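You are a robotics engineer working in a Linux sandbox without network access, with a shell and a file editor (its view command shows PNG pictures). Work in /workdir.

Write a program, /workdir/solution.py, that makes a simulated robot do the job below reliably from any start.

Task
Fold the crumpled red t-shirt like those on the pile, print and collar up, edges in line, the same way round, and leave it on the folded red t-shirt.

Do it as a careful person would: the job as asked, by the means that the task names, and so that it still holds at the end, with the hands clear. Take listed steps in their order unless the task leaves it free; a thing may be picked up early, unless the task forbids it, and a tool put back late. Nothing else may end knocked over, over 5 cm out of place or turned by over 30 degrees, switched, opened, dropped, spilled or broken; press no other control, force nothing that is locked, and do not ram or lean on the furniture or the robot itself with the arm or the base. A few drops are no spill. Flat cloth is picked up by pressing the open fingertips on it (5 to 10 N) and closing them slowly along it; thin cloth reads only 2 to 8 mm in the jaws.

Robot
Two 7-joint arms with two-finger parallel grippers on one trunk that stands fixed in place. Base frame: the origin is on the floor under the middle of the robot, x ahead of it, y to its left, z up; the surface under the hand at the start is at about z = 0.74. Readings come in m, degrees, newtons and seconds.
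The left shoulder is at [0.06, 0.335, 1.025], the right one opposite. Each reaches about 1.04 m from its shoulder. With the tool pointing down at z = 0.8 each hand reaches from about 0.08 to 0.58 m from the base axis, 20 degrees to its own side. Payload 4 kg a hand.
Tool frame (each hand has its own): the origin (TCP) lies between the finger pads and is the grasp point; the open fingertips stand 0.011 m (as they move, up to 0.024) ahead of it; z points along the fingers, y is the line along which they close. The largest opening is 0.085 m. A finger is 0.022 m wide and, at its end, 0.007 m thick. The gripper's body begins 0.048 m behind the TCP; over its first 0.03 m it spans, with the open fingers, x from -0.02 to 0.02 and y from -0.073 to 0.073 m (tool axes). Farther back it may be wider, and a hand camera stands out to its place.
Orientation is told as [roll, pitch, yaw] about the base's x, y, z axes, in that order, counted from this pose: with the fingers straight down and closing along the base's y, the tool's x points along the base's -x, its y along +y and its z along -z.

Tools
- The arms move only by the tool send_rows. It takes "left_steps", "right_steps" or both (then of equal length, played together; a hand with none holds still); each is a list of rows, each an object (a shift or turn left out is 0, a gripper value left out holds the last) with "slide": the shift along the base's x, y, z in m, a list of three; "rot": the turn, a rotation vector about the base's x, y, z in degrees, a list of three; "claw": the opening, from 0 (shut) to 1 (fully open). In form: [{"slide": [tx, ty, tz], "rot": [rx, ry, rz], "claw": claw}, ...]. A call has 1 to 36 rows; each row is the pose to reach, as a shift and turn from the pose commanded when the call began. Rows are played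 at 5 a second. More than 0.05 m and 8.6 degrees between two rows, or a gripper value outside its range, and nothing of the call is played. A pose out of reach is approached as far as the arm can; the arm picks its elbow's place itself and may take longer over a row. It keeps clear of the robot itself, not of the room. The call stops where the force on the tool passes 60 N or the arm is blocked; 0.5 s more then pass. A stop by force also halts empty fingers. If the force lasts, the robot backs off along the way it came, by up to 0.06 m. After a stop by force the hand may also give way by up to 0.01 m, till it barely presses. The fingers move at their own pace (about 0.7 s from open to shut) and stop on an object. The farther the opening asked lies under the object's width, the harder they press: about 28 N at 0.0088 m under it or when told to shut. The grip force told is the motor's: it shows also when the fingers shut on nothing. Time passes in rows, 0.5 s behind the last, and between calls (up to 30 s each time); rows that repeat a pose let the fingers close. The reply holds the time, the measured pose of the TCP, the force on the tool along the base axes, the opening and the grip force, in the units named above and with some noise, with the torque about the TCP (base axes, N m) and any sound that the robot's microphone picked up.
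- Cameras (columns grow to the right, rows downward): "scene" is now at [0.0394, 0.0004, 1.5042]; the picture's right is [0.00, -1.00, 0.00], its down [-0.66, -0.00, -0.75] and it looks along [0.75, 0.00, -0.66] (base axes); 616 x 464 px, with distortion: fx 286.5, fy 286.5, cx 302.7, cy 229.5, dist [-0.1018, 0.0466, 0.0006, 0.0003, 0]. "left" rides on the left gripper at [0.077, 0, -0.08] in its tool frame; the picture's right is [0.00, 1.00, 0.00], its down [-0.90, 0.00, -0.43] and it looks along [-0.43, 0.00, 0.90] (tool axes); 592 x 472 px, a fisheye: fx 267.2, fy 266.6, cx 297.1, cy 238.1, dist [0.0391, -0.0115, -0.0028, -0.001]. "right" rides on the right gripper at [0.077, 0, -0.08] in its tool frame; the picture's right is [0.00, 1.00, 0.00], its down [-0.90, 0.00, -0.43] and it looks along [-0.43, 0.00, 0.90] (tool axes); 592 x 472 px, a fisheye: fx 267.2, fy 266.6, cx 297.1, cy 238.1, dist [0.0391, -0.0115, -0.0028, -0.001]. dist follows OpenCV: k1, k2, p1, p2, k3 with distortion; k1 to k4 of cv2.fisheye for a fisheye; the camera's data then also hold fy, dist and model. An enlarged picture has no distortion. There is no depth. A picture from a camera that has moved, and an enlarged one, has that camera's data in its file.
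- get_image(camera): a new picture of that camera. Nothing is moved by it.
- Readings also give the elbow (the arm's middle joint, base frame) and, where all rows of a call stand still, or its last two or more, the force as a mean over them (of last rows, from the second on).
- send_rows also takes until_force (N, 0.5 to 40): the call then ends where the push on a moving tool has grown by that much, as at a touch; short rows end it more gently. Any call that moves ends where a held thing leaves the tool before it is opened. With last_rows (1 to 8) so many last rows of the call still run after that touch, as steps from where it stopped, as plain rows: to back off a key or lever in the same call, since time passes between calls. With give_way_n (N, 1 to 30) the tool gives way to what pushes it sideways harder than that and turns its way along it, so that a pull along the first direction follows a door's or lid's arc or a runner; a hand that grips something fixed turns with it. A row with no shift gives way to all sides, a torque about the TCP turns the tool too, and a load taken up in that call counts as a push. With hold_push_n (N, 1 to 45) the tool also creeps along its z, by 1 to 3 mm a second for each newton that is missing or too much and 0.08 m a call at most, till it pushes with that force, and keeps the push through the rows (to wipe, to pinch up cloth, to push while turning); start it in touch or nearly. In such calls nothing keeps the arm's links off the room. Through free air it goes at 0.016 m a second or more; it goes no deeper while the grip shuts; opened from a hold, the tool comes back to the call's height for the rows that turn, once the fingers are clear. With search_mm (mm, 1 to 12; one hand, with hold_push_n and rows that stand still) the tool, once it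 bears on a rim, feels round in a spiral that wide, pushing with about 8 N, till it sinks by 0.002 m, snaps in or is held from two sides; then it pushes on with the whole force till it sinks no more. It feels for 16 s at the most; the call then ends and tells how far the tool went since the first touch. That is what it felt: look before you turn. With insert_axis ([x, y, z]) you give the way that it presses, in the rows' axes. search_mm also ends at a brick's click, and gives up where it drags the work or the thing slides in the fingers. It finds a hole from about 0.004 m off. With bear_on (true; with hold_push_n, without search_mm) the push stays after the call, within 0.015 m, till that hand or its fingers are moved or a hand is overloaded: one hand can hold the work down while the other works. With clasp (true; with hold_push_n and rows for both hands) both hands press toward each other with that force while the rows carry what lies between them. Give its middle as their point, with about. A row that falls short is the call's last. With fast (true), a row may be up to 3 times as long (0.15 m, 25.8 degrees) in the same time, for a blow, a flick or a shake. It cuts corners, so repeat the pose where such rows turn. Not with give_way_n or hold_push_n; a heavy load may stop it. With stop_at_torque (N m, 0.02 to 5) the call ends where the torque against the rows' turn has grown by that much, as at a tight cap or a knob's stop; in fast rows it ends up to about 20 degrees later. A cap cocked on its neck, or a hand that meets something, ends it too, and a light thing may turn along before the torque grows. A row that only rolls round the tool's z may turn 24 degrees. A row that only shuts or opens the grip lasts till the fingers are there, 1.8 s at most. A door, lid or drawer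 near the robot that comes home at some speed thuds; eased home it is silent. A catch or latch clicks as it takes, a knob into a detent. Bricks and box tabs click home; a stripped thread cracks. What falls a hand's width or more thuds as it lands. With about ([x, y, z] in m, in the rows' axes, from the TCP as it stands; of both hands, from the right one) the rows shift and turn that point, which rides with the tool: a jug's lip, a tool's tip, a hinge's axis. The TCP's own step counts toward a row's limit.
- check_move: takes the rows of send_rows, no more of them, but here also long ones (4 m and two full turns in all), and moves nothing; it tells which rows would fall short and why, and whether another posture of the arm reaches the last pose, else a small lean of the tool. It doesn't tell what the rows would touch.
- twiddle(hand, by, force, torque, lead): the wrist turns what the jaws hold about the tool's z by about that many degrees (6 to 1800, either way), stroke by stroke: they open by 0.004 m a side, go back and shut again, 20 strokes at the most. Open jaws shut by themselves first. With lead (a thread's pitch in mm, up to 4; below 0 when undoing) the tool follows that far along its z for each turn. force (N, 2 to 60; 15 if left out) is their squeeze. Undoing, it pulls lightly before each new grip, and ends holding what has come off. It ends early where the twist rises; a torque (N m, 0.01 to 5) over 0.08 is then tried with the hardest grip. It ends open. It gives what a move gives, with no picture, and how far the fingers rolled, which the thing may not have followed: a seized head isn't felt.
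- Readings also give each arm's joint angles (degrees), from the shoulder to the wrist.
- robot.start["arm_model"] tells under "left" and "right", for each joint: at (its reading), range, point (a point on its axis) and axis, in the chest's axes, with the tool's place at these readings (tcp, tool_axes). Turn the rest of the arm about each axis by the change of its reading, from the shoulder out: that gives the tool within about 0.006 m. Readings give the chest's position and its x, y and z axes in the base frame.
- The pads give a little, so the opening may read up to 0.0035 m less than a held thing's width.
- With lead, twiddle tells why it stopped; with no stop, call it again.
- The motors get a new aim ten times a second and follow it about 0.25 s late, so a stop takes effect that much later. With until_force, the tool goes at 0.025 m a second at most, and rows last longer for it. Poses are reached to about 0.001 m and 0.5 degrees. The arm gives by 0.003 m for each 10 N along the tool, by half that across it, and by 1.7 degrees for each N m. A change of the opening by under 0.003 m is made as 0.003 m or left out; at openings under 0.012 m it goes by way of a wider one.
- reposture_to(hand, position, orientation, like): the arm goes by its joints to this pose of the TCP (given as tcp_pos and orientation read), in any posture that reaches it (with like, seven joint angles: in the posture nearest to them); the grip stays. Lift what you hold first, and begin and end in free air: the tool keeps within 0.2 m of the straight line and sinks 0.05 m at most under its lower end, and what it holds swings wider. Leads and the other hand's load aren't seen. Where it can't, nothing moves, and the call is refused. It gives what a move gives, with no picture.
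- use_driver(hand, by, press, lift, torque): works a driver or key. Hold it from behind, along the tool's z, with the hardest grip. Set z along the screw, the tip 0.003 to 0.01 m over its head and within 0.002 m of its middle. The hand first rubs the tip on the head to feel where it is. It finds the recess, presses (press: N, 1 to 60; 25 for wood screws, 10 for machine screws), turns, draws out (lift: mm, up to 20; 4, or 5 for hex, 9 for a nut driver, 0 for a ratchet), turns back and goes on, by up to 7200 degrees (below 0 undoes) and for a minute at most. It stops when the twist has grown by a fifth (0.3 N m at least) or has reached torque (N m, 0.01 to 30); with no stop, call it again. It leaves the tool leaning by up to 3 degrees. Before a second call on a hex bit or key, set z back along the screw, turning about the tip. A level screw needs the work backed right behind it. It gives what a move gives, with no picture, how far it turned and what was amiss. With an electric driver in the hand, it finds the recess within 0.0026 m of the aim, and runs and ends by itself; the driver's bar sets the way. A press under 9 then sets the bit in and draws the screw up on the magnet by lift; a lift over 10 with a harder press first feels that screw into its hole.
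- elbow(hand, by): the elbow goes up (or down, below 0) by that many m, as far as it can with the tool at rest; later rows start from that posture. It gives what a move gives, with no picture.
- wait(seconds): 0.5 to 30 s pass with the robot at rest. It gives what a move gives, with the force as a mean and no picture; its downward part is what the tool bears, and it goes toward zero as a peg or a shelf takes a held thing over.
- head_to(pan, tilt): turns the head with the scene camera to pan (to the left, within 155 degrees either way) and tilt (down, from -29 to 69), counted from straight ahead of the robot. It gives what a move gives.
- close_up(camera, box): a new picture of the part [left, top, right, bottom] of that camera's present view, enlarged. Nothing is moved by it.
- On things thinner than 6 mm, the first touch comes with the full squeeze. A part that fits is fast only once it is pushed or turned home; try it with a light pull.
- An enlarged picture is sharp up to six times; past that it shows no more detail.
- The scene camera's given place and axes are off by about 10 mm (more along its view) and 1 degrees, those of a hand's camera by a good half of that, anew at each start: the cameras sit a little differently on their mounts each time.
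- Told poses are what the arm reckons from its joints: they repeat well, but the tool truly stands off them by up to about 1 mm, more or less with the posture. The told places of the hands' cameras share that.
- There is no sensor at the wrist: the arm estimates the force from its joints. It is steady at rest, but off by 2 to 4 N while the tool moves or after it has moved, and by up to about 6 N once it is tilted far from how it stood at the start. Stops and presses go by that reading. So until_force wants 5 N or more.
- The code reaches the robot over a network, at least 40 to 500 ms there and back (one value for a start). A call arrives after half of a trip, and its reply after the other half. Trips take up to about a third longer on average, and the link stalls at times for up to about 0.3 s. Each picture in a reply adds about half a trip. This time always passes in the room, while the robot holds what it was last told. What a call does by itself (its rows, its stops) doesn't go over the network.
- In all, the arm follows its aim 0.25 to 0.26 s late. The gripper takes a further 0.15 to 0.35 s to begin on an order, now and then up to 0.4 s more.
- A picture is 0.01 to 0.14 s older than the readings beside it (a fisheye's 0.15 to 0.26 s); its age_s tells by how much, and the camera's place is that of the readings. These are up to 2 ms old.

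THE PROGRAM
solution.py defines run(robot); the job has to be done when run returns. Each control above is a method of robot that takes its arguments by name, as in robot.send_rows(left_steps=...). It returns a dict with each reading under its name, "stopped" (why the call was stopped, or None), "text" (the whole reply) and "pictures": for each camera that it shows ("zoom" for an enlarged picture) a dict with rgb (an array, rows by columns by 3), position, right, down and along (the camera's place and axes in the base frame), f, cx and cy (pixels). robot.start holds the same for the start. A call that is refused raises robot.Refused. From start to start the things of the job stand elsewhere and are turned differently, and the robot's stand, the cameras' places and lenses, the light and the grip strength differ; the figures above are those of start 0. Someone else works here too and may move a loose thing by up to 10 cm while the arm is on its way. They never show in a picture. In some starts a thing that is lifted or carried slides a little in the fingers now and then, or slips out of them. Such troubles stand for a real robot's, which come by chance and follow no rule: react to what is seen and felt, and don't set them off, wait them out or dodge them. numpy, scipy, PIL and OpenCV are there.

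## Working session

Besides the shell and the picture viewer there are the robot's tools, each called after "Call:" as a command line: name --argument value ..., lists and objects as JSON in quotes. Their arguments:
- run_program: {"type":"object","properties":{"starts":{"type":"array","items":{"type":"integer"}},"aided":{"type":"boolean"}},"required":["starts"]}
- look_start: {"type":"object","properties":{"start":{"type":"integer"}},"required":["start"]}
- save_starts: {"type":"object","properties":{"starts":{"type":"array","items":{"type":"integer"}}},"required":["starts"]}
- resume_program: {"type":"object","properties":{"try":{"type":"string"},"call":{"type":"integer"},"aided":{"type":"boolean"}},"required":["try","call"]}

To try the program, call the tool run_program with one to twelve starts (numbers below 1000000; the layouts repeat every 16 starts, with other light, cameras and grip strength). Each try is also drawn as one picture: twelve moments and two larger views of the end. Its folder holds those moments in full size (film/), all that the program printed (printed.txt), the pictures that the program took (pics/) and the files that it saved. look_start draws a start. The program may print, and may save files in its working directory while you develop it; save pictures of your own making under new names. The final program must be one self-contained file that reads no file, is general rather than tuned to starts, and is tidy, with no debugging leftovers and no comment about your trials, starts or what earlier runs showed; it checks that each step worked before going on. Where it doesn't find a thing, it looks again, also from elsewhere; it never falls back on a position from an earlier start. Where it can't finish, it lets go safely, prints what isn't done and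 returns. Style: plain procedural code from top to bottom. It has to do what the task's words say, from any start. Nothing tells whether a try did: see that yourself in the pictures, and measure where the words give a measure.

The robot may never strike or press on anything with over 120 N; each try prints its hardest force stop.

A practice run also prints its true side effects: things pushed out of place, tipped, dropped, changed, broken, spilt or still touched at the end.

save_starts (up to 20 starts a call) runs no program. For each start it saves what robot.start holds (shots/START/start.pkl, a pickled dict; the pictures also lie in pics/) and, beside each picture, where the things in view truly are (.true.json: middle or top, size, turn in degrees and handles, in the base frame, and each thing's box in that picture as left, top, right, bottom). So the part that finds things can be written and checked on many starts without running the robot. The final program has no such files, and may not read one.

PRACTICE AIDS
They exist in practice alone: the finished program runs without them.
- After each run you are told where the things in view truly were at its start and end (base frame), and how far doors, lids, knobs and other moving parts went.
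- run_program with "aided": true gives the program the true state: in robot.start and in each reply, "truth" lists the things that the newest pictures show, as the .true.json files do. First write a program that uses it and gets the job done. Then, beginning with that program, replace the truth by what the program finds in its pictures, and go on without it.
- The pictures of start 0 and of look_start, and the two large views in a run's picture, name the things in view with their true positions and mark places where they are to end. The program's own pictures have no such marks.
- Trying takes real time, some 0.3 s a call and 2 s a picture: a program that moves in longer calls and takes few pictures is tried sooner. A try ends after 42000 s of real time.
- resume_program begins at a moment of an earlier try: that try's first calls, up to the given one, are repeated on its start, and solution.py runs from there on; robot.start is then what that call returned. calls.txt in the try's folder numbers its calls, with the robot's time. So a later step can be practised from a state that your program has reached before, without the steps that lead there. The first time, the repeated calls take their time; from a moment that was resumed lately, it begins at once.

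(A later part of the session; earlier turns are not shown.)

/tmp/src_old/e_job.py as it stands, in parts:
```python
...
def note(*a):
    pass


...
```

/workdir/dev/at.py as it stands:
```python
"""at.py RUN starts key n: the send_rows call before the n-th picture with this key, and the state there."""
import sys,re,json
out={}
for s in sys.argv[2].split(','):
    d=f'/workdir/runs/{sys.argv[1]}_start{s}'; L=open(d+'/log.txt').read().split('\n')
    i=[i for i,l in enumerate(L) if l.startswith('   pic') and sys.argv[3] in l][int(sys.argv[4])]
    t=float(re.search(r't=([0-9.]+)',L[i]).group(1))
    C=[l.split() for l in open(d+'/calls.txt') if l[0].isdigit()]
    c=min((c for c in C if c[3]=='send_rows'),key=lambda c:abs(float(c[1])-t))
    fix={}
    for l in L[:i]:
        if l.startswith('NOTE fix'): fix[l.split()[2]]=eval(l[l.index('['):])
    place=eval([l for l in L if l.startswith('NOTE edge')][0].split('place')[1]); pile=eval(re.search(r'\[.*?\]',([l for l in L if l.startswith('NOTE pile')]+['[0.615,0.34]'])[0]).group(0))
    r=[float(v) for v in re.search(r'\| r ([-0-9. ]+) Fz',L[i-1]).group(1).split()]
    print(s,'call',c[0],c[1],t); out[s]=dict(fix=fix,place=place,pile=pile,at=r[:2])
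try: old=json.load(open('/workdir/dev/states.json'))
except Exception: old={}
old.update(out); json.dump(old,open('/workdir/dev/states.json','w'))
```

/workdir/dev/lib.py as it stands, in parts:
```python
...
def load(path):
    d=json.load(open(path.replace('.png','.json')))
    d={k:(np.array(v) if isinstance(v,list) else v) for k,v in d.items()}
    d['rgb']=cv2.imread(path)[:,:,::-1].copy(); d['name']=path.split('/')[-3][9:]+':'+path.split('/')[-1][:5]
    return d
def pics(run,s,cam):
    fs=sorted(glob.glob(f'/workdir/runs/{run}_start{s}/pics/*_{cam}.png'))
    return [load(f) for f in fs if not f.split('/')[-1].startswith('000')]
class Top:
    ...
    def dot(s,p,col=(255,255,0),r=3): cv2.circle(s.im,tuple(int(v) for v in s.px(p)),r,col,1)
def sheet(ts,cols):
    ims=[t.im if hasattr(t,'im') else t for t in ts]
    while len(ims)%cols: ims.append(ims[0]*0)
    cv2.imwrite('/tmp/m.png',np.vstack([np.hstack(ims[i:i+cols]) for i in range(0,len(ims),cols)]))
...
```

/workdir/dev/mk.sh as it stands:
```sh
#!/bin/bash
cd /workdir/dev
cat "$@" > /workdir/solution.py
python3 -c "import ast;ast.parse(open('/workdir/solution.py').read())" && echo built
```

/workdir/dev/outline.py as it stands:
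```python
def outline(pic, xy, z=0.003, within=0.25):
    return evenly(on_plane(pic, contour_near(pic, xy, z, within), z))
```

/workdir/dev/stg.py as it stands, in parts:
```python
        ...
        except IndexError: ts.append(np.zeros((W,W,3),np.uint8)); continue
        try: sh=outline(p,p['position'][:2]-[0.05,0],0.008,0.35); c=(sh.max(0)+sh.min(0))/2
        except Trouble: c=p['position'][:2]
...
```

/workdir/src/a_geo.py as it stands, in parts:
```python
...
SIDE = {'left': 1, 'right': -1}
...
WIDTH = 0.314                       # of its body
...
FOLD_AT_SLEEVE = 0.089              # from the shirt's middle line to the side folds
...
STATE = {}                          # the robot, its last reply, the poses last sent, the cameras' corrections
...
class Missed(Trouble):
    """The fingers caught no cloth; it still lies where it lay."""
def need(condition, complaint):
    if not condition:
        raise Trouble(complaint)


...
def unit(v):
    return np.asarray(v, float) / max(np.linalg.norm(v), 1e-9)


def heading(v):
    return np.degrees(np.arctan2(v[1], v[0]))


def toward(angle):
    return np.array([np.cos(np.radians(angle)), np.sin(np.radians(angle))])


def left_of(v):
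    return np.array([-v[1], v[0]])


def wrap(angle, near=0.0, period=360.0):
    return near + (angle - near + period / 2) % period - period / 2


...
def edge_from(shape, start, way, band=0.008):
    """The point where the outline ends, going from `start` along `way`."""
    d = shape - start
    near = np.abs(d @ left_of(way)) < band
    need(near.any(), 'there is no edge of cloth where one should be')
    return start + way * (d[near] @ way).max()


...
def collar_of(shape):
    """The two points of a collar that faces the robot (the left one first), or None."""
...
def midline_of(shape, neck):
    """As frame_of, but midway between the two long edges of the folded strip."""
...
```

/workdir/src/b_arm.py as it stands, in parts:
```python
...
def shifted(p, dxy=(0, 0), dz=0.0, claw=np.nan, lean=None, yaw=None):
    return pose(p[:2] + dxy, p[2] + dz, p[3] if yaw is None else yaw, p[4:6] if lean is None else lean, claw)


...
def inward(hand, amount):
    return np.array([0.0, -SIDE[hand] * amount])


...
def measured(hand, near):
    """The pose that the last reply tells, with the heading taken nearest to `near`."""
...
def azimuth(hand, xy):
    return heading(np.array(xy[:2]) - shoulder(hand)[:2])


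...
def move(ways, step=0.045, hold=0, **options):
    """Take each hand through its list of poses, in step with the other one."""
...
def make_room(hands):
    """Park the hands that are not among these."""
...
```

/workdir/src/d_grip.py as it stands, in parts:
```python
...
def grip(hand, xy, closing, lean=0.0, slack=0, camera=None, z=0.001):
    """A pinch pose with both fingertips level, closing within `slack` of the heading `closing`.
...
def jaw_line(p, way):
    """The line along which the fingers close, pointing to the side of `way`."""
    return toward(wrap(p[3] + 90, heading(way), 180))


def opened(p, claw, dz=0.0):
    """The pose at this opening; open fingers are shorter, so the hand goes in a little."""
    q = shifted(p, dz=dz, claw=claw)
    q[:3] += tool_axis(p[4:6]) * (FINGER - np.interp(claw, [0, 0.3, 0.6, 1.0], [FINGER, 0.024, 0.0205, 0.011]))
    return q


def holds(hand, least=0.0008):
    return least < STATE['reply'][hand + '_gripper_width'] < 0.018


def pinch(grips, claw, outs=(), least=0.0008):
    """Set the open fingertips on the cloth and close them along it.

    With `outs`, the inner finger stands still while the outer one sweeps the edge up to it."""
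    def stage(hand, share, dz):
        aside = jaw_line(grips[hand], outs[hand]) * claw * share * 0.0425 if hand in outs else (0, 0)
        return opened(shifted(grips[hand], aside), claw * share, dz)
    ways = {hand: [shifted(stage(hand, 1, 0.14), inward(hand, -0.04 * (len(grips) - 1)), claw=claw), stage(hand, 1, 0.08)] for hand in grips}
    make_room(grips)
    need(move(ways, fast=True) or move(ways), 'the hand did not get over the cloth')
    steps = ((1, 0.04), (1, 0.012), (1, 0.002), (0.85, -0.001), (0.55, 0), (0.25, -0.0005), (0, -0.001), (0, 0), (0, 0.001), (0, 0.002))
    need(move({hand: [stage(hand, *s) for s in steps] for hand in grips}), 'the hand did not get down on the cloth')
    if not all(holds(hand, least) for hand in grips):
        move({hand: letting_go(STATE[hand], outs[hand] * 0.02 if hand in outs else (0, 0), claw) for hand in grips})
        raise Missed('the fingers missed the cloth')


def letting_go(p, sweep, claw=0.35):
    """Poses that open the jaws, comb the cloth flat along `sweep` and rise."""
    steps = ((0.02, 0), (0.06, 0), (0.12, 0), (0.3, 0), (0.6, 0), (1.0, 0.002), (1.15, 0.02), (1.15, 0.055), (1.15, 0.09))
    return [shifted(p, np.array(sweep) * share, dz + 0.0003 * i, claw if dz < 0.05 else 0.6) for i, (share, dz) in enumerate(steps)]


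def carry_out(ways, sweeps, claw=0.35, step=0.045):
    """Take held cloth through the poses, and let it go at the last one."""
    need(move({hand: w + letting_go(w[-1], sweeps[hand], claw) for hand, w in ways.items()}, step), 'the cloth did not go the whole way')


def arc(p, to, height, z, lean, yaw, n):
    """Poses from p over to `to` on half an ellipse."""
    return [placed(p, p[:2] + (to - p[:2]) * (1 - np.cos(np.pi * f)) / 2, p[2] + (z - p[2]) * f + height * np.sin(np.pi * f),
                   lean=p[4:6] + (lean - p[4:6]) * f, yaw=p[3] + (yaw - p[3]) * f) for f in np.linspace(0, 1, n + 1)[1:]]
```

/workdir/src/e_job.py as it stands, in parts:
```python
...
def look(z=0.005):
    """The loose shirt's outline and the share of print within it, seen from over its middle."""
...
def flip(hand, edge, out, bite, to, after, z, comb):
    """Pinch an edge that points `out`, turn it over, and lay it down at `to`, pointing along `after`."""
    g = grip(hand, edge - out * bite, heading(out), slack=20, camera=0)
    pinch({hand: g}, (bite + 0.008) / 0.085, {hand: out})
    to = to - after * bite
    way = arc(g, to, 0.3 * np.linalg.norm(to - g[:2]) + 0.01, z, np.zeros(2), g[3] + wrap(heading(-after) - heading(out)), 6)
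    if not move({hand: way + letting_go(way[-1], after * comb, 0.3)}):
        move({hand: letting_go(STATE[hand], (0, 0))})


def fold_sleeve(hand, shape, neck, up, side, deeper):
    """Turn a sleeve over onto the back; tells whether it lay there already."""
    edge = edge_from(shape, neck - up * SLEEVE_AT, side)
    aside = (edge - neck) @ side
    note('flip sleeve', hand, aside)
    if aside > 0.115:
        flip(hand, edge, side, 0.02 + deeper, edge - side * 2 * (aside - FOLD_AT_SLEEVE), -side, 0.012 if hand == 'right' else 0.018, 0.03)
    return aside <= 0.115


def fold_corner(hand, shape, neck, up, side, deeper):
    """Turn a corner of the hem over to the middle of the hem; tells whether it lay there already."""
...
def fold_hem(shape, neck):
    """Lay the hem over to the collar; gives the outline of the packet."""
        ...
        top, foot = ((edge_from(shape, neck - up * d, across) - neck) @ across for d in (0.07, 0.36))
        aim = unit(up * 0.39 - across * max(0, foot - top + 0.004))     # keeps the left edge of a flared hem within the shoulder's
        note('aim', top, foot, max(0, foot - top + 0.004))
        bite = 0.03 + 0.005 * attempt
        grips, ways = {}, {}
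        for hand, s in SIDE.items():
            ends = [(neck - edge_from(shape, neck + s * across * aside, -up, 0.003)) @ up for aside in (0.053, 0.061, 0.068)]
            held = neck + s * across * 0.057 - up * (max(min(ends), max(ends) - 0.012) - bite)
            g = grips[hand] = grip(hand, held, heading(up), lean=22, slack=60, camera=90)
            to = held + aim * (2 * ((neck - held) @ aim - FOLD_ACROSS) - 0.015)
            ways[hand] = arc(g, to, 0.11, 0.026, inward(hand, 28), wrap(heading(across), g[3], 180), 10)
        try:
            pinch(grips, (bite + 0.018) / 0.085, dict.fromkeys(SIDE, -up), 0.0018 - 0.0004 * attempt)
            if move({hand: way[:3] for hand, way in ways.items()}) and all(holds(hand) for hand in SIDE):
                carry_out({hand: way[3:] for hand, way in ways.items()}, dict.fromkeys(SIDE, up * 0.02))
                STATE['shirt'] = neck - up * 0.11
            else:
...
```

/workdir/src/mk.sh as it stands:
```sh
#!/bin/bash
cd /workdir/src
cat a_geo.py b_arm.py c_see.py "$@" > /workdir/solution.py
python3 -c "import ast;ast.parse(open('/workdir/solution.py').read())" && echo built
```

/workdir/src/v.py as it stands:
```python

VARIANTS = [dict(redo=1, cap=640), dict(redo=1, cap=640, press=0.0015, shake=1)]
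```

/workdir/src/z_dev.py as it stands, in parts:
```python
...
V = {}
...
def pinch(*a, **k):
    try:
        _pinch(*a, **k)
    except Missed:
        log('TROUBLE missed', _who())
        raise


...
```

```bash
cd /workdir/src; cat > x_sl.py <<'P'

import json
def flip(hand, edge, out, bite, to, after, z, comb):
    g = grip(hand, edge - out * bite, heading(out), slack=20, camera=0)
    pinch({hand: g}, (bite + 0.008) / 0.085, {hand: out})
    to = to - after * bite
    sleeve = z > 0.01
    way = arc(g, to, (V.get('arc', 0.3) if sleeve else 0.3) * np.linalg.norm(to - g[:2]) + 0.01, z, np.zeros(2), g[3] + wrap(heading(-after) - heading(out)), V.get('n', 6) if sleeve else 6)
    if sleeve:
        way = [shifted(p, (V.get('bow', 0) * np.sin(np.pi * (i + 1) / len(way)) + V.get('down', 0) * (i + 1) / len(way), 0)) for i, p in enumerate(way)]
    if not move({hand: way + letting_go(way[-1], after * comb, 0.3)}):
        move({hand: letting_go(STATE[hand], (0, 0))})


def run(robot):
    STATE.update(robot=robot, reply=robot.start, fix={})
    for hand, s in SIDE.items():
        STATE[hand] = measured(hand, azimuth(hand, robot.start[hand + '_tcp_pos']) - s * robot.start[hand + '_joint angles'][6])
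    key, st = min(STATES.items(), key=lambda kv: np.linalg.norm(STATE['right'][:2] - kv[1]['at']))
    STATE.update(fix={h: np.array(v) / 1000 for h, v in st['fix'].items()}, place=np.array(st['place']), pile=np.array(st['pile']), shirt=np.array(st['at']) - (0.02, 0))
    try:
        todo = json.load(open('/workdir/dev/todo.json'))
        V.update(todo[key].pop(0))
        json.dump(todo, open('/workdir/dev/todo.json', 'w'))
    except Exception as e:
        print('no todo', repr(e)[:60]); V.update(DEFAULT)
    globals().update(V.get('G', {}))
    shape = look()[0]
    hand, out = 'left', []
    neck = np.mean(collar_of(shape) or [STATE['place']], 0)
    up = unit(neck - edge_from(shape, neck + (0.36, 0), toward(90)) + (0, WIDTH / 2))
    side = -left_of(up)
    fold_sleeve(hand, shape, neck, up, side, 0)
    shape = look()[0]
    neck = np.mean(collar_of(shape) or [neck], 0)
    print(key, V, 'edge', [round(float((edge_from(shape, neck - up * d, side) - neck) @ side), 3) for d in (0.04, 0.1, 0.15, 0.2, 0.3, 0.36, 0.38)], 'corner %.3f' % ((shape[(neck - shape) @ up > 0.3] - neck) @ side).max())
P
cat > xs.sh <<'P'
#!/bin/bash
cd /workdir/src; echo "STATES = $(cat ../dev/states.json)
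DEFAULT = $2" > v.py; ./mk.sh d_grip.py e_job.py v.py $1 z_dev.py
P
chmod +x xs.sh; ./xs.sh x_sl.py "dict(arc=0.12)"; echo '{"172":[{"arc":0.12}],"176":[{"arc":0.12}],"161":[{"arc":0.12}]}' > ../dev/todo.json
```

```text
built
```

Call:
resume_program --try "033_start172" --call 58

```text
start 172: the program ran to its end; ended at 154 s after 8 calls; force stops 0; side effects: none; picture: runs/034_start172/film.png
truly, at the start (base frame, m): red pile top [0.466, 0.37, 0.794], turned -90.0 degrees; red t-shirt middle [0.49, -0.259, 0.766], its own corners (two of the hem, then the upper outer ends) [[0.484, -0.277, 0.741], [0.54, -0.24, 0.741], [0.575, -0.217, 0.745], [0.42, -0.328, 0.741]], the middle of its top edge [0.605, -0.253, 0.741], 24% lying open; folded red t-shirt middle [0.461, 0.365, 0.783], turned -89.0 degrees; folded red t-shirt middle [0.471, 0.369, 0.762], turned -91.0 degrees; shirt board middle [0.466, 0.37, 0.746], turned -90.0 degrees
truly, at the end (base frame, m): red pile top [0.466, 0.37, 0.794], turned -90.0 degrees; red t-shirt middle [0.567, -0.027, 0.748], its own corners (two of the hem, then the upper outer ends) [[0.787, 0.068, 0.748], [0.779, -0.047, 0.758], [0.452, -0.076, 0.768], [0.497, -0.007, 0.768]], the middle of its top edge [0.371, -0.038, 0.742], 52% lying open; folded red t-shirt middle [0.461, 0.365, 0.783], turned -89.0 degrees; folded red t-shirt middle [0.471, 0.369, 0.762], turned -91.0 degrees; shirt board middle [0.466, 0.37, 0.746], turned -90.0 degrees
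172 {'arc': 0.12} edge [0.092, 0.091, 0.089, 0.091, 0.099, 0.103, 0.104] corner 0.107
```

Call:
resume_program --try "033_start176" --call 59

```text
start 176: the program ran to its end; ended at 145 s after 10 calls; force stops 0; side effects: none; picture: runs/035_start176/film.png
truly, at the start (base frame, m): red pile top [0.666, 0.37, 0.794], turned -90.0 degrees; red t-shirt middle [0.628, -0.26, 0.766], its own corners (two of the hem, then the upper outer ends) [[0.62, -0.277, 0.741], [0.679, -0.247, 0.741], [0.717, -0.228, 0.745], [0.55, -0.321, 0.741]], the middle of its top edge [0.742, -0.267, 0.741], 24% lying open; folded red t-shirt middle [0.661, 0.366, 0.783], turned -89.0 degrees; folded red t-shirt middle [0.671, 0.37, 0.762], turned -91.0 degrees; shirt board middle [0.666, 0.37, 0.746], turned -90.0 degrees
truly, at the end (base frame, m): red pile top [0.666, 0.37, 0.794], turned -90.0 degrees; red t-shirt middle [0.67, -0.044, 0.748], its own corners (two of the hem, then the upper outer ends) [[0.882, 0.053, 0.746], [0.887, -0.057, 0.758], [0.581, -0.095, 0.759], [0.595, -0.026, 0.774]], the middle of its top edge [0.471, -0.065, 0.742], 52% lying open; folded red t-shirt middle [0.661, 0.366, 0.783], turned -89.0 degrees; folded red t-shirt middle [0.671, 0.37, 0.762], turned -91.0 degrees; shirt board middle [0.666, 0.37, 0.746], turned -90.0 degrees
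176 {'arc': 0.12} edge [0.086, 0.087, 0.086, 0.089, 0.095, 0.099, 0.099] corner 0.100
```

```bash
cat /workdir/dev/todo.json; ls /workdir/runs | tail -3
```

```text
{"172": [], "176": [], "161": [{"arc": 0.12}]}033_start178
034_start172
035_start176
```

```bash
cd /workdir/dev; cat > z1.py <<'P'
exec(open('/workdir/dev/lib.py').read())
ts=[]
for run,s,c,marks in (('034','172',(0.72,0.0),[(0.787,0.068),(0.779,-0.047)]),('035','176',(0.81,-0.01),[(0.882,0.053),(0.887,-0.057)])):
    p=pics(run,s,'right')[-1]
    st=json.load(open('/workdir/dev/states.json'))[s]
    t=Top(p,np.array(c),0.26,620,0.006)
    for m in marks: t.dot(m,(255,255,0),3)
    ts.append(t)
sheet(ts,2)
P
grep -n "def pics" -A12 lib.py | head -30; python3 z1.py
```

```text
9:def pics(run,s,cam):
10-    fs=sorted(glob.glob(f'/workdir/runs/{run}_start{s}/pics/*_{cam}.png'))
11-    return [load(f) for f in fs if not f.split('/')[-1].startswith('000')]
12-class Top:
13-    def __init__(s,pic,c,size,W,z,gain=1.3):
14-        s.c=np.array(c,float); s.r=size/W; s.W=W
15-        s.im=np.clip(colours_at(pic,grid(s.c,toward(180),size,size,s.r),z)*gain,0,255).astype(np.uint8)[:W,:W,::-1].copy()
16-        cv2.putText(s.im,pic['name'],(2,12),0,0.42,(0,255,255),1)
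17-    def px(s,p):
18-        q=(s.c-np.array(p)[...,:2])/s.r+s.W/2; return q[...,::-1].round().astype(np.int32)
19-    def line(s,p,col=(0,255,255),closed=True): cv2.polylines(s.im,[s.px(p)],closed,col,1)
20-    def dot(s,p,col=(255,255,0),r=3): cv2.circle(s.im,tuple(int(v) for v in s.px(p)),r,col,1)
21-def sheet(ts,cols):
```

View /tmp/m.png

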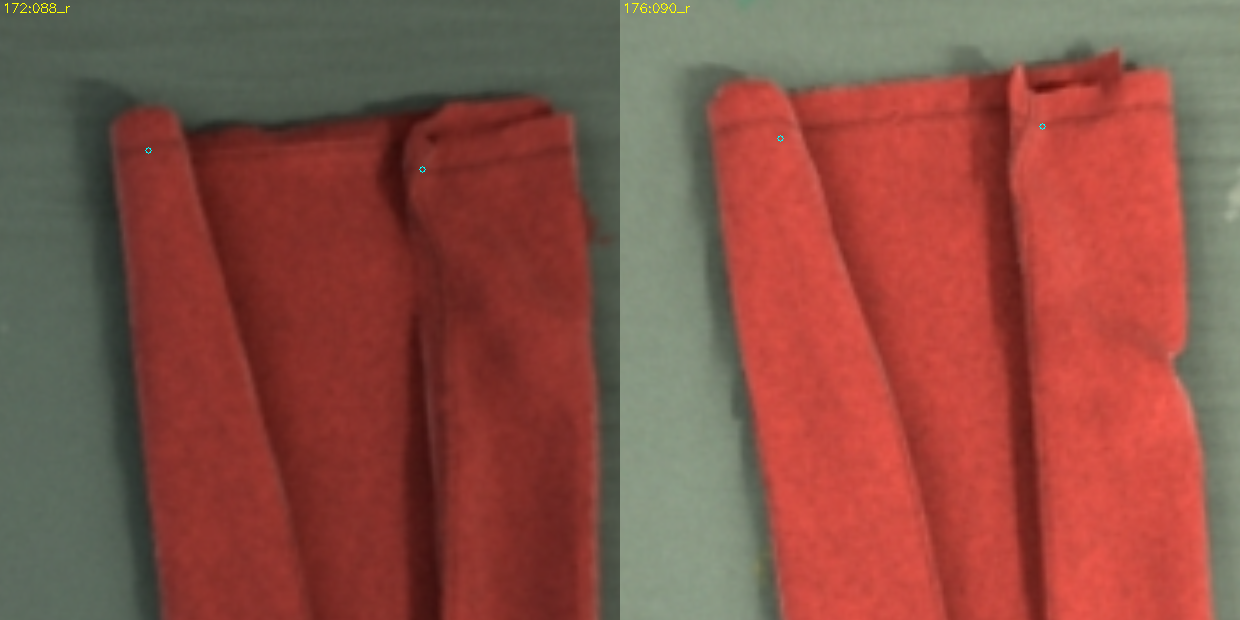

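```bash
cd /workdir/dev; echo '{"172":[{"arc":0.55,"n":8},{"bow":0.05},{"G":{"SLEEVE_AT":0.115}},{"down":0.03}],"176":[]}' > todo.json
```

```text
(no output)
```

Call:
resume_program --try "033_start172" --call 58

```text
start 172: the program ran to its end; ended at 154 s after 8 calls; force stops 0; side effects: none; picture: runs/036_start172/film.png
truly, at the start (base frame, m): red pile top [0.466, 0.37, 0.794], turned -90.0 degrees; red t-shirt middle [0.49, -0.259, 0.766], its own corners (two of the hem, then the upper outer ends) [[0.484, -0.277, 0.741], [0.54, -0.24, 0.741], [0.575, -0.217, 0.745], [0.42, -0.328, 0.741]], the middle of its top edge [0.605, -0.253, 0.741], 24% lying open; folded red t-shirt middle [0.461, 0.365, 0.783], turned -89.0 degrees; folded red t-shirt middle [0.471, 0.369, 0.762], turned -91.0 degrees; shirt board middle [0.466, 0.37, 0.746], turned -90.0 degrees
truly, at the end (base frame, m): red pile top [0.466, 0.37, 0.794], turned -90.0 degrees; red t-shirt middle [0.569, -0.028, 0.749], its own corners (two of the hem, then the upper outer ends) [[0.736, 0.132, 0.742], [0.777, -0.043, 0.758], [0.454, -0.075, 0.768], [0.516, -0.015, 0.772]], the middle of its top edge [0.376, -0.033, 0.742], 51% lying open; folded red t-shirt middle [0.461, 0.365, 0.783], turned -89.0 degrees; folded red t-shirt middle [0.471, 0.369, 0.762], turned -91.0 degrees; shirt board middle [0.466, 0.37, 0.746], turned -90.0 degrees
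172 {'arc': 0.55, 'n': 8} edge [0.089, 0.077, 0.071, 0.072, 0.095, 0.144, 0.15] corner 0.150
```

Call:
resume_program --try "033_start172" --call 58

```text
start 172: the program ran to its end; ended at 153 s after 8 calls; force stops 0; side effects: none; picture: runs/037_start172/film.png
truly, at the start (base frame, m): red pile top [0.466, 0.37, 0.794], turned -90.0 degrees; red t-shirt middle [0.49, -0.259, 0.766], its own corners (two of the hem, then the upper outer ends) [[0.484, -0.277, 0.741], [0.54, -0.24, 0.741], [0.575, -0.217, 0.745], [0.42, -0.328, 0.741]], the middle of its top edge [0.605, -0.253, 0.741], 24% lying open; folded red t-shirt middle [0.461, 0.365, 0.783], turned -89.0 degrees; folded red t-shirt middle [0.471, 0.369, 0.762], turned -91.0 degrees; shirt board middle [0.466, 0.37, 0.746], turned -90.0 degrees
truly, at the end (base frame, m): red pile top [0.466, 0.37, 0.794], turned -90.0 degrees; red t-shirt middle [0.572, -0.028, 0.748], its own corners (two of the hem, then the upper outer ends) [[0.797, 0.055, 0.753], [0.779, -0.047, 0.758], [0.451, -0.075, 0.768], [0.529, -0.033, 0.78]], the middle of its top edge [0.377, -0.032, 0.742], 51% lying open; folded red t-shirt middle [0.461, 0.365, 0.783], turned -89.0 degrees; folded red t-shirt middle [0.471, 0.369, 0.762], turned -91.0 degrees; shirt board middle [0.466, 0.37, 0.746], turned -90.0 degrees
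172 {'bow': 0.05} edge [0.083, 0.078, 0.07, 0.078, 0.091, 0.099, 0.104] corner 0.108
```

Call:
resume_program --try "033_start172" --call 58

```text
start 172: the program ran to its end; ended at 152 s after 8 calls; force stops 0; side effects: none; picture: runs/038_start172/film.png
truly, at the start (base frame, m): red pile top [0.466, 0.37, 0.794], turned -90.0 degrees; red t-shirt middle [0.49, -0.259, 0.766], its own corners (two of the hem, then the upper outer ends) [[0.484, -0.277, 0.741], [0.54, -0.24, 0.741], [0.575, -0.217, 0.745], [0.42, -0.328, 0.741]], the middle of its top edge [0.605, -0.253, 0.741], 24% lying open; folded red t-shirt middle [0.461, 0.365, 0.783], turned -89.0 degrees; folded red t-shirt middle [0.471, 0.369, 0.762], turned -91.0 degrees; shirt board middle [0.466, 0.37, 0.746], turned -90.0 degrees
truly, at the end (base frame, m): red pile top [0.466, 0.37, 0.794], turned -90.0 degrees; red t-shirt middle [0.567, -0.03, 0.748], its own corners (two of the hem, then the upper outer ends) [[0.791, 0.057, 0.748], [0.779, -0.047, 0.758], [0.448, -0.078, 0.759], [0.467, -0.089, 0.766]], the middle of its top edge [0.371, -0.038, 0.742], 52% lying open; folded red t-shirt middle [0.461, 0.365, 0.783], turned -89.0 degrees; folded red t-shirt middle [0.471, 0.369, 0.762], turned -91.0 degrees; shirt board middle [0.466, 0.37, 0.746], turned -90.0 degrees
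172 {'G': {'SLEEVE_AT': 0.115}} edge [0.083, 0.084, 0.085, 0.089, 0.096, 0.101, 0.101] corner 0.103
```

Call:
resume_program --try "033_start172" --call 58

```text
start 172: the program ran to its end; ended at 153 s after 8 calls; force stops 0; side effects: none; picture: runs/039_start172/film.png
truly, at the start (base frame, m): red pile top [0.466, 0.37, 0.794], turned -90.0 degrees; red t-shirt middle [0.49, -0.259, 0.766], its own corners (two of the hem, then the upper outer ends) [[0.484, -0.277, 0.741], [0.54, -0.24, 0.741], [0.575, -0.217, 0.745], [0.42, -0.328, 0.741]], the middle of its top edge [0.605, -0.253, 0.741], 24% lying open; folded red t-shirt middle [0.461, 0.365, 0.783], turned -89.0 degrees; folded red t-shirt middle [0.471, 0.369, 0.762], turned -91.0 degrees; shirt board middle [0.466, 0.37, 0.746], turned -90.0 degrees
truly, at the end (base frame, m): red pile top [0.466, 0.37, 0.794], turned -90.0 degrees; red t-shirt middle [0.571, -0.027, 0.748], its own corners (two of the hem, then the upper outer ends) [[0.793, 0.087, 0.755], [0.779, -0.047, 0.758], [0.455, -0.074, 0.769], [0.53, -0.016, 0.765]], the middle of its top edge [0.371, -0.038, 0.742], 53% lying open; folded red t-shirt middle [0.461, 0.365, 0.783], turned -89.0 degrees; folded red t-shirt middle [0.471, 0.369, 0.762], turned -91.0 degrees; shirt board middle [0.466, 0.37, 0.746], turned -90.0 degrees
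172 {'down': 0.03} edge [0.073, 0.08, 0.085, 0.092, 0.109, 0.118, 0.121] corner 0.130
```

```bash
cd /workdir/dev; cat > last.py <<'P'
"""last.py size W cols run:start:idx ..."""
exec(open('/workdir/dev/lib.py').read())
size,W,cols=float(sys.argv[1]),int(sys.argv[2]),int(sys.argv[3]); ts=[]
for it in sys.argv[4:]:
    run,s,i=it.split(':'); p=pics(run,s,'right')[int(i)]
    try: sh=outline(p,p['position'][:2]-[0.05,0],0.008,0.35); c=(sh.max(0)+sh.min(0))/2
    except Trouble: c=p['position'][:2]
    t=Top(p,c,size,W,0.008); cv2.putText(t.im,run,(W-40,12),0,0.42,(0,255,255),1); ts.append(t)
sheet(ts,cols)
P
python3 last.py 0.5 340 6 034:172:-2 034:172:-1 036:172:-1 037:172:-1 038:172:-1 039:172:-1
```

```text
(no output)
```

View /tmp/m.png

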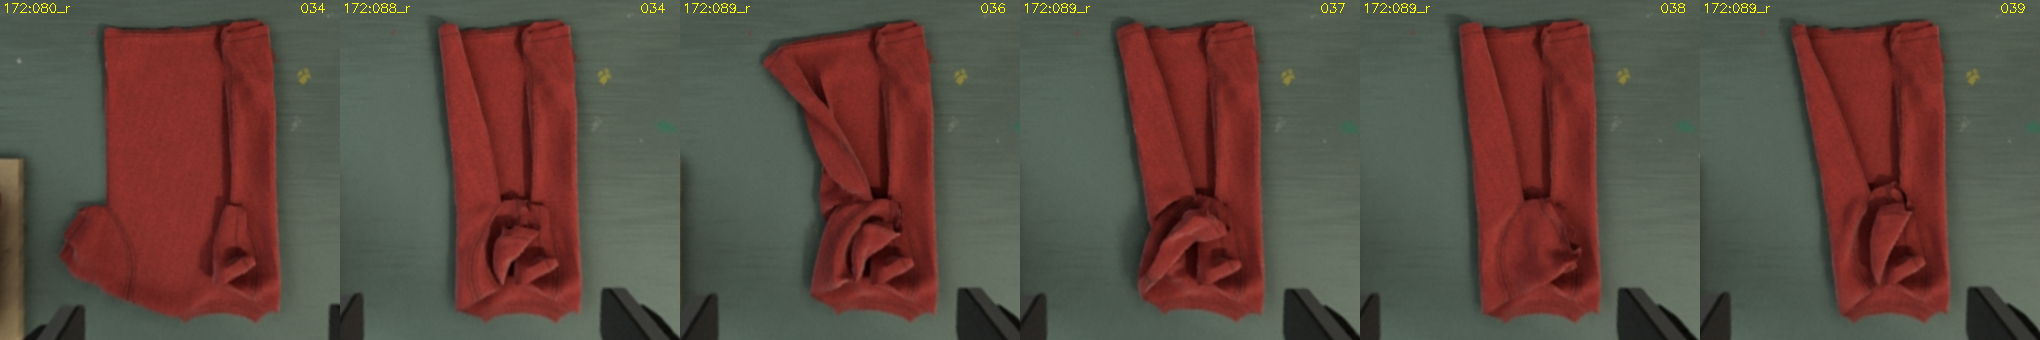

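```bash
cd /workdir/src; cat >> x_sl.py <<'P'
    if not fold_corner(hand, shape, neck, up, side, 0):
        shape = look()[0]
        neck, up, across = midline_of(shape, neck)
        print('strip', [round(float((edge_from(shape, neck - up * d, across) - edge_from(shape, neck - up * d, -across)) @ across), 3) for d in (0.04, 0.1, 0.15, 0.2, 0.3, 0.36, 0.38)])
P
./xs.sh x_sl.py "dict()"; cd ../dev; echo '{"172":[{"arc":0.42},{"bow":-0.03}],"176":[{"arc":0.42},{"bow":-0.03}]}' > todo.json
```

```text
built
```

Call:
resume_program --try "033_start172" --call 58

```text
start 172: the program ran to its end; ended at 170 s after 14 calls; force stops 0; side effects: none; picture: runs/040_start172/film.png
truly, at the start (base frame, m): red pile top [0.466, 0.37, 0.794], turned -90.0 degrees; red t-shirt middle [0.49, -0.259, 0.766], its own corners (two of the hem, then the upper outer ends) [[0.484, -0.277, 0.741], [0.54, -0.24, 0.741], [0.575, -0.217, 0.745], [0.42, -0.328, 0.741]], the middle of its top edge [0.605, -0.253, 0.741], 24% lying open; folded red t-shirt middle [0.461, 0.365, 0.783], turned -89.0 degrees; folded red t-shirt middle [0.471, 0.369, 0.762], turned -91.0 degrees; shirt board middle [0.466, 0.37, 0.746], turned -90.0 degrees
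truly, at the end (base frame, m): red pile top [0.466, 0.37, 0.794], turned -90.0 degrees; red t-shirt middle [0.576, -0.033, 0.748], its own corners (two of the hem, then the upper outer ends) [[0.789, -0.011, 0.749], [0.786, -0.058, 0.757], [0.462, -0.07, 0.77], [0.515, -0.015, 0.779]], the middle of its top edge [0.38, -0.03, 0.742], 49% lying open; folded red t-shirt middle [0.461, 0.365, 0.783], turned -89.0 degrees; folded red t-shirt middle [0.471, 0.369, 0.762], turned -91.0 degrees; shirt board middle [0.466, 0.37, 0.746], turned -90.0 degrees
172 {'arc': 0.42} edge [0.091, 0.08, 0.075, 0.079, 0.089, 0.128, 0.141] corner 0.141
strip [0.184, 0.171, 0.166, 0.168, 0.178, 0.175, 0.173]
```

Call:
resume_program --try "033_start172" --call 58

```text
start 172: the program ran to its end; ended at 170 s after 14 calls; force stops 0; side effects: none; picture: runs/041_start172/film.png
truly, at the start (base frame, m): red pile top [0.466, 0.37, 0.794], turned -90.0 degrees; red t-shirt middle [0.49, -0.259, 0.766], its own corners (two of the hem, then the upper outer ends) [[0.484, -0.277, 0.741], [0.54, -0.24, 0.741], [0.575, -0.217, 0.745], [0.42, -0.328, 0.741]], the middle of its top edge [0.605, -0.253, 0.741], 24% lying open; folded red t-shirt middle [0.461, 0.365, 0.783], turned -89.0 degrees; folded red t-shirt middle [0.471, 0.369, 0.762], turned -91.0 degrees; shirt board middle [0.466, 0.37, 0.746], turned -90.0 degrees
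truly, at the end (base frame, m): red pile top [0.466, 0.37, 0.794], turned -90.0 degrees; red t-shirt middle [0.569, -0.033, 0.748], its own corners (two of the hem, then the upper outer ends) [[0.784, -0.023, 0.756], [0.781, -0.052, 0.757], [0.456, -0.075, 0.768], [0.489, -0.011, 0.785]], the middle of its top edge [0.373, -0.036, 0.742], 50% lying open; folded red t-shirt middle [0.461, 0.365, 0.783], turned -89.0 degrees; folded red t-shirt middle [0.471, 0.369, 0.762], turned -91.0 degrees; shirt board middle [0.466, 0.37, 0.746], turned -90.0 degrees
172 {'bow': -0.03} edge [0.092, 0.09, 0.086, 0.083, 0.141, 0.171, 0.172] corner 0.172
strip [0.181, 0.178, 0.173, 0.173, 0.171, 0.166, 0.165]
```

Call:
resume_program --try "033_start176" --call 59

```text
start 176: the program ran to its end; ended at 165 s after 16 calls; force stops 0; side effects: none; picture: runs/042_start176/film.png
truly, at the start (base frame, m): red pile top [0.666, 0.37, 0.794], turned -90.0 degrees; red t-shirt middle [0.628, -0.26, 0.766], its own corners (two of the hem, then the upper outer ends) [[0.62, -0.277, 0.741], [0.679, -0.247, 0.741], [0.717, -0.228, 0.745], [0.55, -0.321, 0.741]], the middle of its top edge [0.742, -0.267, 0.741], 24% lying open; folded red t-shirt middle [0.661, 0.366, 0.783], turned -89.0 degrees; folded red t-shirt middle [0.671, 0.37, 0.762], turned -91.0 degrees; shirt board middle [0.666, 0.37, 0.746], turned -90.0 degrees
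truly, at the end (base frame, m): red pile top [0.666, 0.37, 0.794], turned -90.0 degrees; red t-shirt middle [0.684, -0.055, 0.749], its own corners (two of the hem, then the upper outer ends) [[0.881, -0.022, 0.753], [0.898, -0.083, 0.758], [0.591, -0.088, 0.759], [0.615, -0.041, 0.777]], the middle of its top edge [0.484, -0.052, 0.742], 48% lying open; folded red t-shirt middle [0.661, 0.366, 0.783], turned -89.0 degrees; folded red t-shirt middle [0.671, 0.37, 0.762], turned -91.0 degrees; shirt board middle [0.666, 0.37, 0.746], turned -90.0 degrees
176 {'arc': 0.42} edge [0.079, 0.081, 0.08, 0.081, 0.089, 0.124, 0.136] corner 0.138
strip [0.166, 0.167, 0.165, 0.166, 0.163, 0.166, 0.163]
```

Call:
resume_program --try "033_start176" --call 59

```text
start 176: the program ran to its end; ended at 162 s after 16 calls; force stops 0; side effects: none; picture: runs/043_start176/film.png
truly, at the start (base frame, m): red pile top [0.666, 0.37, 0.794], turned -90.0 degrees; red t-shirt middle [0.628, -0.26, 0.766], its own corners (two of the hem, then the upper outer ends) [[0.62, -0.277, 0.741], [0.679, -0.247, 0.741], [0.717, -0.228, 0.745], [0.55, -0.321, 0.741]], the middle of its top edge [0.742, -0.267, 0.741], 24% lying open; folded red t-shirt middle [0.661, 0.366, 0.783], turned -89.0 degrees; folded red t-shirt middle [0.671, 0.37, 0.762], turned -91.0 degrees; shirt board middle [0.666, 0.37, 0.746], turned -90.0 degrees
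truly, at the end (base frame, m): red pile top [0.666, 0.37, 0.794], turned -90.0 degrees; red t-shirt middle [0.68, -0.05, 0.748], its own corners (two of the hem, then the upper outer ends) [[0.883, -0.026, 0.753], [0.896, -0.072, 0.758], [0.59, -0.093, 0.758], [0.594, -0.025, 0.773]], the middle of its top edge [0.482, -0.054, 0.742], 50% lying open; folded red t-shirt middle [0.661, 0.366, 0.783], turned -89.0 degrees; folded red t-shirt middle [0.671, 0.37, 0.762], turned -91.0 degrees; shirt board middle [0.666, 0.37, 0.746], turned -90.0 degrees
176 {'bow': -0.03} edge [0.09, 0.09, 0.086, 0.084, 0.14, 0.164, 0.167] corner 0.167
strip [0.178, 0.177, 0.171, 0.17, 0.165, 0.168, 0.166]
```

```bash
cd /workdir/dev; python3 last.py 0.5 250 8 040:172:-2 040:172:-1 041:172:-2 041:172:-1 042:176:-2 042:176:-1 043:176:-2 043:176:-1
```

```text
(no output)
```

View /tmp/m.png

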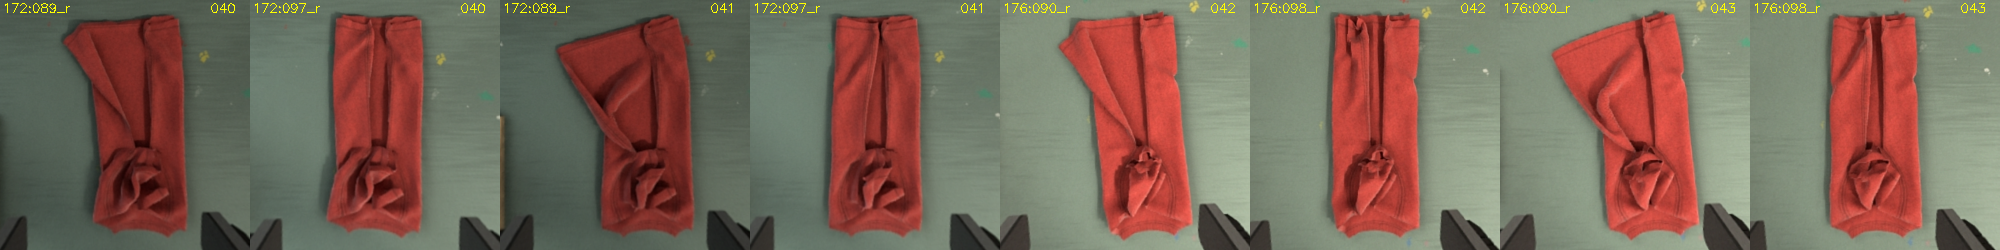

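```bash
cd /workdir/dev; echo '{"172":[{"bow":-0.015}],"176":[{"bow":-0.015}]}' > todo.json
```

```text
(no output)
```

Call:
resume_program --try "033_start172" --call 58

```text
start 172: the program ran to its end; ended at 170 s after 14 calls; force stops 0; side effects: none; picture: runs/044_start172/film.png
truly, at the start (base frame, m): red pile top [0.466, 0.37, 0.794], turned -90.0 degrees; red t-shirt middle [0.49, -0.259, 0.766], its own corners (two of the hem, then the upper outer ends) [[0.484, -0.277, 0.741], [0.54, -0.24, 0.741], [0.575, -0.217, 0.745], [0.42, -0.328, 0.741]], the middle of its top edge [0.605, -0.253, 0.741], 24% lying open; folded red t-shirt middle [0.461, 0.365, 0.783], turned -89.0 degrees; folded red t-shirt middle [0.471, 0.369, 0.762], turned -91.0 degrees; shirt board middle [0.466, 0.37, 0.746], turned -90.0 degrees
truly, at the end (base frame, m): red pile top [0.466, 0.37, 0.794], turned -90.0 degrees; red t-shirt middle [0.577, -0.033, 0.748], its own corners (two of the hem, then the upper outer ends) [[0.79, -0.014, 0.753], [0.787, -0.058, 0.757], [0.464, -0.069, 0.769], [0.502, -0.02, 0.785]], the middle of its top edge [0.381, -0.028, 0.742], 50% lying open; folded red t-shirt middle [0.461, 0.365, 0.783], turned -89.0 degrees; folded red t-shirt middle [0.471, 0.369, 0.762], turned -91.0 degrees; shirt board middle [0.466, 0.37, 0.746], turned -90.0 degrees
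172 {'bow': -0.015} edge [0.088, 0.08, 0.081, 0.084, 0.091, 0.133, 0.146] corner 0.146
strip [0.18, 0.171, 0.17, 0.17, 0.177, 0.176, 0.173]
```

Call:
resume_program --try "033_start176" --call 59

```text
start 176: the program ran to its end; ended at 163 s after 16 calls; force stops 0; side effects: none; picture: runs/045_start176/film.png
truly, at the start (base frame, m): red pile top [0.666, 0.37, 0.794], turned -90.0 degrees; red t-shirt middle [0.628, -0.26, 0.766], its own corners (two of the hem, then the upper outer ends) [[0.62, -0.277, 0.741], [0.679, -0.247, 0.741], [0.717, -0.228, 0.745], [0.55, -0.321, 0.741]], the middle of its top edge [0.742, -0.267, 0.741], 24% lying open; folded red t-shirt middle [0.661, 0.366, 0.783], turned -89.0 degrees; folded red t-shirt middle [0.671, 0.37, 0.762], turned -91.0 degrees; shirt board middle [0.666, 0.37, 0.746], turned -90.0 degrees
truly, at the end (base frame, m): red pile top [0.666, 0.37, 0.794], turned -90.0 degrees; red t-shirt middle [0.68, -0.05, 0.749], its own corners (two of the hem, then the upper outer ends) [[0.881, -0.016, 0.753], [0.893, -0.07, 0.758], [0.591, -0.089, 0.759], [0.605, -0.026, 0.772]], the middle of its top edge [0.482, -0.054, 0.742], 49% lying open; folded red t-shirt middle [0.661, 0.366, 0.783], turned -89.0 degrees; folded red t-shirt middle [0.671, 0.37, 0.762], turned -91.0 degrees; shirt board middle [0.666, 0.37, 0.746], turned -90.0 degrees
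176 {'bow': -0.015} edge [0.085, 0.088, 0.084, 0.084, 0.111, 0.145, 0.154] corner 0.154
strip [0.172, 0.175, 0.171, 0.172, 0.168, 0.163, 0.16]
```

```bash
cd /workdir/dev; python3 at.py 033 168,165 fold_sides 4; python3 last.py 0.5 300 4 044:172:-2 044:172:-1 045:176:-2 045:176:-1
```

```text
168 call 71 188.8 188.8
165 call 70 170.6 170.6
```

View /tmp/m.png

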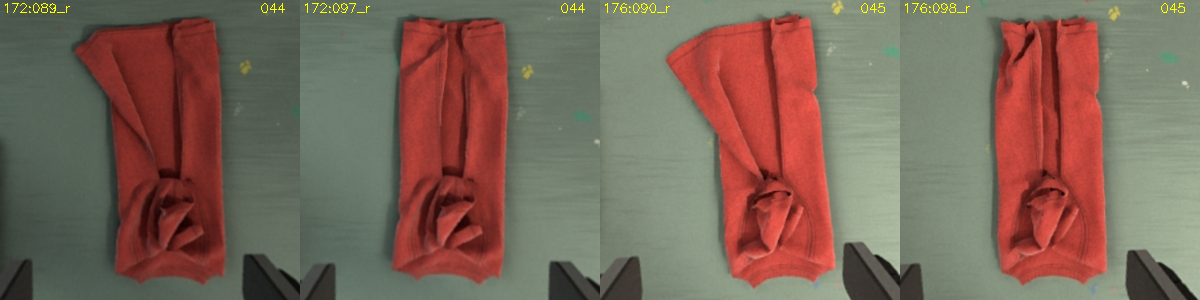

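```bash
cd /workdir/src; cp e_job.py ../dev/e_job_033.py; python3 - <<'P'
def sub(s,a,b):
    assert s.count(a)==1,(a,s.count(a))
    return s.replace(a,b)
s=open('e_job.py').read()
s=sub(s,'''def flip(hand, edge, out, bite, to, after, z, comb):
    """Pinch an edge that points `out`, turn it over, and lay it down at `to`, pointing along `after`."""''','''def flip(hand, edge, out, bite, to, after, z, comb, bow=np.zeros(2)):
    """Pinch an edge that points `out`, turn it over on a way bent aside by `bow`, and lay it down at `to`, pointing along `after`."""''')
s=sub(s,"heading(out)), 6)\n","heading(out)), 6)\n    way = [shifted(p, bow * np.sin(np.pi * (i + 1) / len(way))) for i, p in enumerate(way)]\n")
s=sub(s,'''    """Turn a sleeve over onto the back; tells whether it lay there already."""''','''    """Turn a sleeve over onto the back, with the side seam taut so that the side cannot roll up; tells whether it lay there already."""''')
s=sub(s,"""        flip(hand, edge, side, 0.02 + deeper, edge - side * 2 * (aside - FOLD_AT_SLEEVE), -side, 0.012 if hand == 'right' else 0.018, 0.03)
""","""        to = edge - side * 2 * (aside - FOLD_AT_SLEEVE)
        flip(hand, edge, side, 0.02 + deeper, to, -side, 0.012 if hand == 'right' else 0.018, 0.03, up * 0.022)
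""")
s=sub(s,"lean=22, slack=60, camera=90)","lean=22, slack=60, camera=90, z=HEM_Z)")
s=sub(s,"reply=robot.start, fix={})","reply=robot.start, fix={}, misses=0)")
s="HEM_Z = -0.0005\n"+s
open('e_job.py','w').write(s)
s=open('d_grip.py').read()
i=s.index("def pinch("); j=s.index("def letting_go")
s=s[:i]+'''def pinch(grips, claw, outs=(), least=0.0008):
    """Set the open fingertips on the cloth and close them along it, pressing harder after a miss.

    With `outs`, the inner finger stands still while the outer one sweeps the edge up to it.
    If only one of two hands misses, it tries once more while the other keeps its hold."""
    def stage(hand, share, dz):
        aside = jaw_line(grips[hand], outs[hand]) * claw * share * 0.0425 if hand in outs else (0, 0)
        return opened(shifted(grips[hand], aside), claw * share, dz)
    ways = {hand: [shifted(stage(hand, 1, 0.14), inward(hand, -0.04 * (len(grips) - 1)), claw=claw), stage(hand, 1, 0.08)] for hand in grips}
    make_room(grips)
    need(move(ways, fast=True) or move(ways), 'the hand did not get over the cloth')
    steps = ((1, 0.04), (1, 0.012), (1, 0.002), (0.85, -0.001), (0.55, 0), (0.25, -0.0005), (0, -0.001), (0, 0), (0, 0.001), (0, 0.002))
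    empty = list(grips)
    for last in (False, True):
        press = 0.001 * min(STATE['misses'], 3)
        need(move({hand: [stage(hand, share, dz - press) for share, dz in steps] for hand in empty}), 'the hand did not get down on the cloth')
        empty = [hand for hand in grips if not holds(hand, least)]
        STATE['misses'] = STATE['misses'] + 1 if empty else 0
        if not empty:
            return
        note('empty', empty)
        empty = list(grips) if last else empty
        move({hand: letting_go(STATE[hand], outs[hand] * 0.02 if hand in outs else (0, 0), claw) for hand in empty})
        if len(empty) == len(grips):
            raise Missed('the fingers missed the cloth')


'''+s[j:]
open('d_grip.py','w').write(s)
s=open('x_sl.py').read()
i=s.index("def flip"); j=s.index("def run"); k=s.index("    hand, out = 'left'")
s=s[:i]+s[j:k].replace("fix={})","fix={}, misses=0)")+'''    neck = np.mean(collar_of(shape) or [STATE['place']], 0)
    try:
        fold_hem(shape, neck)
    except Trouble as e:
        print(e)
    import re
    print(key, V, [re.findall(r'Fz=\\S+ w=\\S+', l) for l in open('log.txt') if l.startswith('[pinch') and 'w=0.00' in l])
'''
open('x_hem.py','w').write(s)
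P
python3 - <<'P'
import json
d=json.load(open('/workdir/dev/states.json')); json.dump({k:d[k] for k in ('168','165')},open('/workdir/dev/states.json','w')); print({k:d[k]['at'] for k in d})
P
./xs.sh x_hem.py "dict()"; cd ../dev; echo '{"168":[{},{"G":{"HEM_Z":-0.002}},{"G":{"HEM_Z":0.001}}]}' > todo.json
```

```text
{'172': [0.586, -0.001], '176': [0.65, -0.048], '161': [0.595, -0.09], '165': [0.588, 0.035], '175': [0.58, 0.021], '168': [0.634, -0.044]}
built
```

Call:
resume_program --try "033_start168" --call 71

```text
start 168: the program ran to its end; ended at 250 s after 21 calls; force stops 0; side effects: none; picture: runs/046_start168/film.png
truly, at the start (base frame, m): red pile top [0.615, 0.34, 0.794], turned -98.0 degrees; red t-shirt middle [0.588, -0.369, 0.766], its own corners (two of the hem, then the upper outer ends) [[0.582, -0.387, 0.741], [0.639, -0.352, 0.741], [0.674, -0.33, 0.745], [0.516, -0.437, 0.741]], the middle of its top edge [0.703, -0.367, 0.741], 24% lying open; folded red t-shirt middle [0.609, 0.336, 0.783], turned -97.0 degrees
truly, at the end (base frame, m): red pile top [0.615, 0.34, 0.794], turned -98.0 degrees; red t-shirt middle [0.575, -0.06, 0.756], its own corners (two of the hem, then the upper outer ends) [[0.601, -0.037, 0.791], [0.624, -0.084, 0.787], [0.552, -0.124, 0.754], [0.566, -0.043, 0.754]], the middle of its top edge [0.447, -0.071, 0.742], 27% lying open; folded red t-shirt middle [0.609, 0.336, 0.783], turned -97.0 degrees; folded red t-shirt middle [0.619, 0.333, 0.762], turned -99.0 degrees; shirt board middle [0.615, 0.34, 0.746], turned -98.0 degrees
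168 {} [['Fz=2.3 w=0.0032', 'Fz=-1.1 w=0.0016'], ['Fz=-1.3 w=0.0016'], ['Fz=2.3 w=0.0053', 'Fz=0.1 w=0.0016'], ['Fz=-0.1 w=0.0028', 'Fz=2.1 w=0.0037']]
```

Call:
resume_program --try "033_start168" --call 71

```text
start 168: the program ran to its end; ended at 260 s after 23 calls; force stops 0; side effects: none; picture: runs/047_start168/film.png
truly, at the start (base frame, m): red pile top [0.615, 0.34, 0.794], turned -98.0 degrees; red t-shirt middle [0.588, -0.369, 0.766], its own corners (two of the hem, then the upper outer ends) [[0.582, -0.387, 0.741], [0.639, -0.352, 0.741], [0.674, -0.33, 0.745], [0.516, -0.437, 0.741]], the middle of its top edge [0.703, -0.367, 0.741], 24% lying open; folded red t-shirt middle [0.609, 0.336, 0.783], turned -97.0 degrees
truly, at the end (base frame, m): red pile top [0.615, 0.34, 0.794], turned -98.0 degrees; red t-shirt middle [0.635, -0.059, 0.75], its own corners (two of the hem, then the upper outer ends) [[0.845, -0.024, 0.76], [0.817, -0.085, 0.768], [0.553, -0.122, 0.754], [0.571, -0.04, 0.77]], the middle of its top edge [0.443, -0.067, 0.742], 46% lying open; folded red t-shirt middle [0.609, 0.336, 0.783], turned -97.0 degrees; folded red t-shirt middle [0.619, 0.333, 0.762], turned -99.0 degrees; shirt board middle [0.615, 0.34, 0.746], turned -98.0 degrees
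the hem does not stay folded
168 {'G': {'HEM_Z': -0.002}} [['Fz=6.6 w=0.0037', 'Fz=0.1 w=0.0016'], ['Fz=0.9 w=0.0016'], ['Fz=3.2 w=0.0044', 'Fz=3.8 w=0.0000'], ['Fz=2.1 w=0.0000'], ['Fz=4.6 w=0.0037', 'Fz=3.2 w=0.0000'], ['Fz=4.3 w=0.0000']]
```

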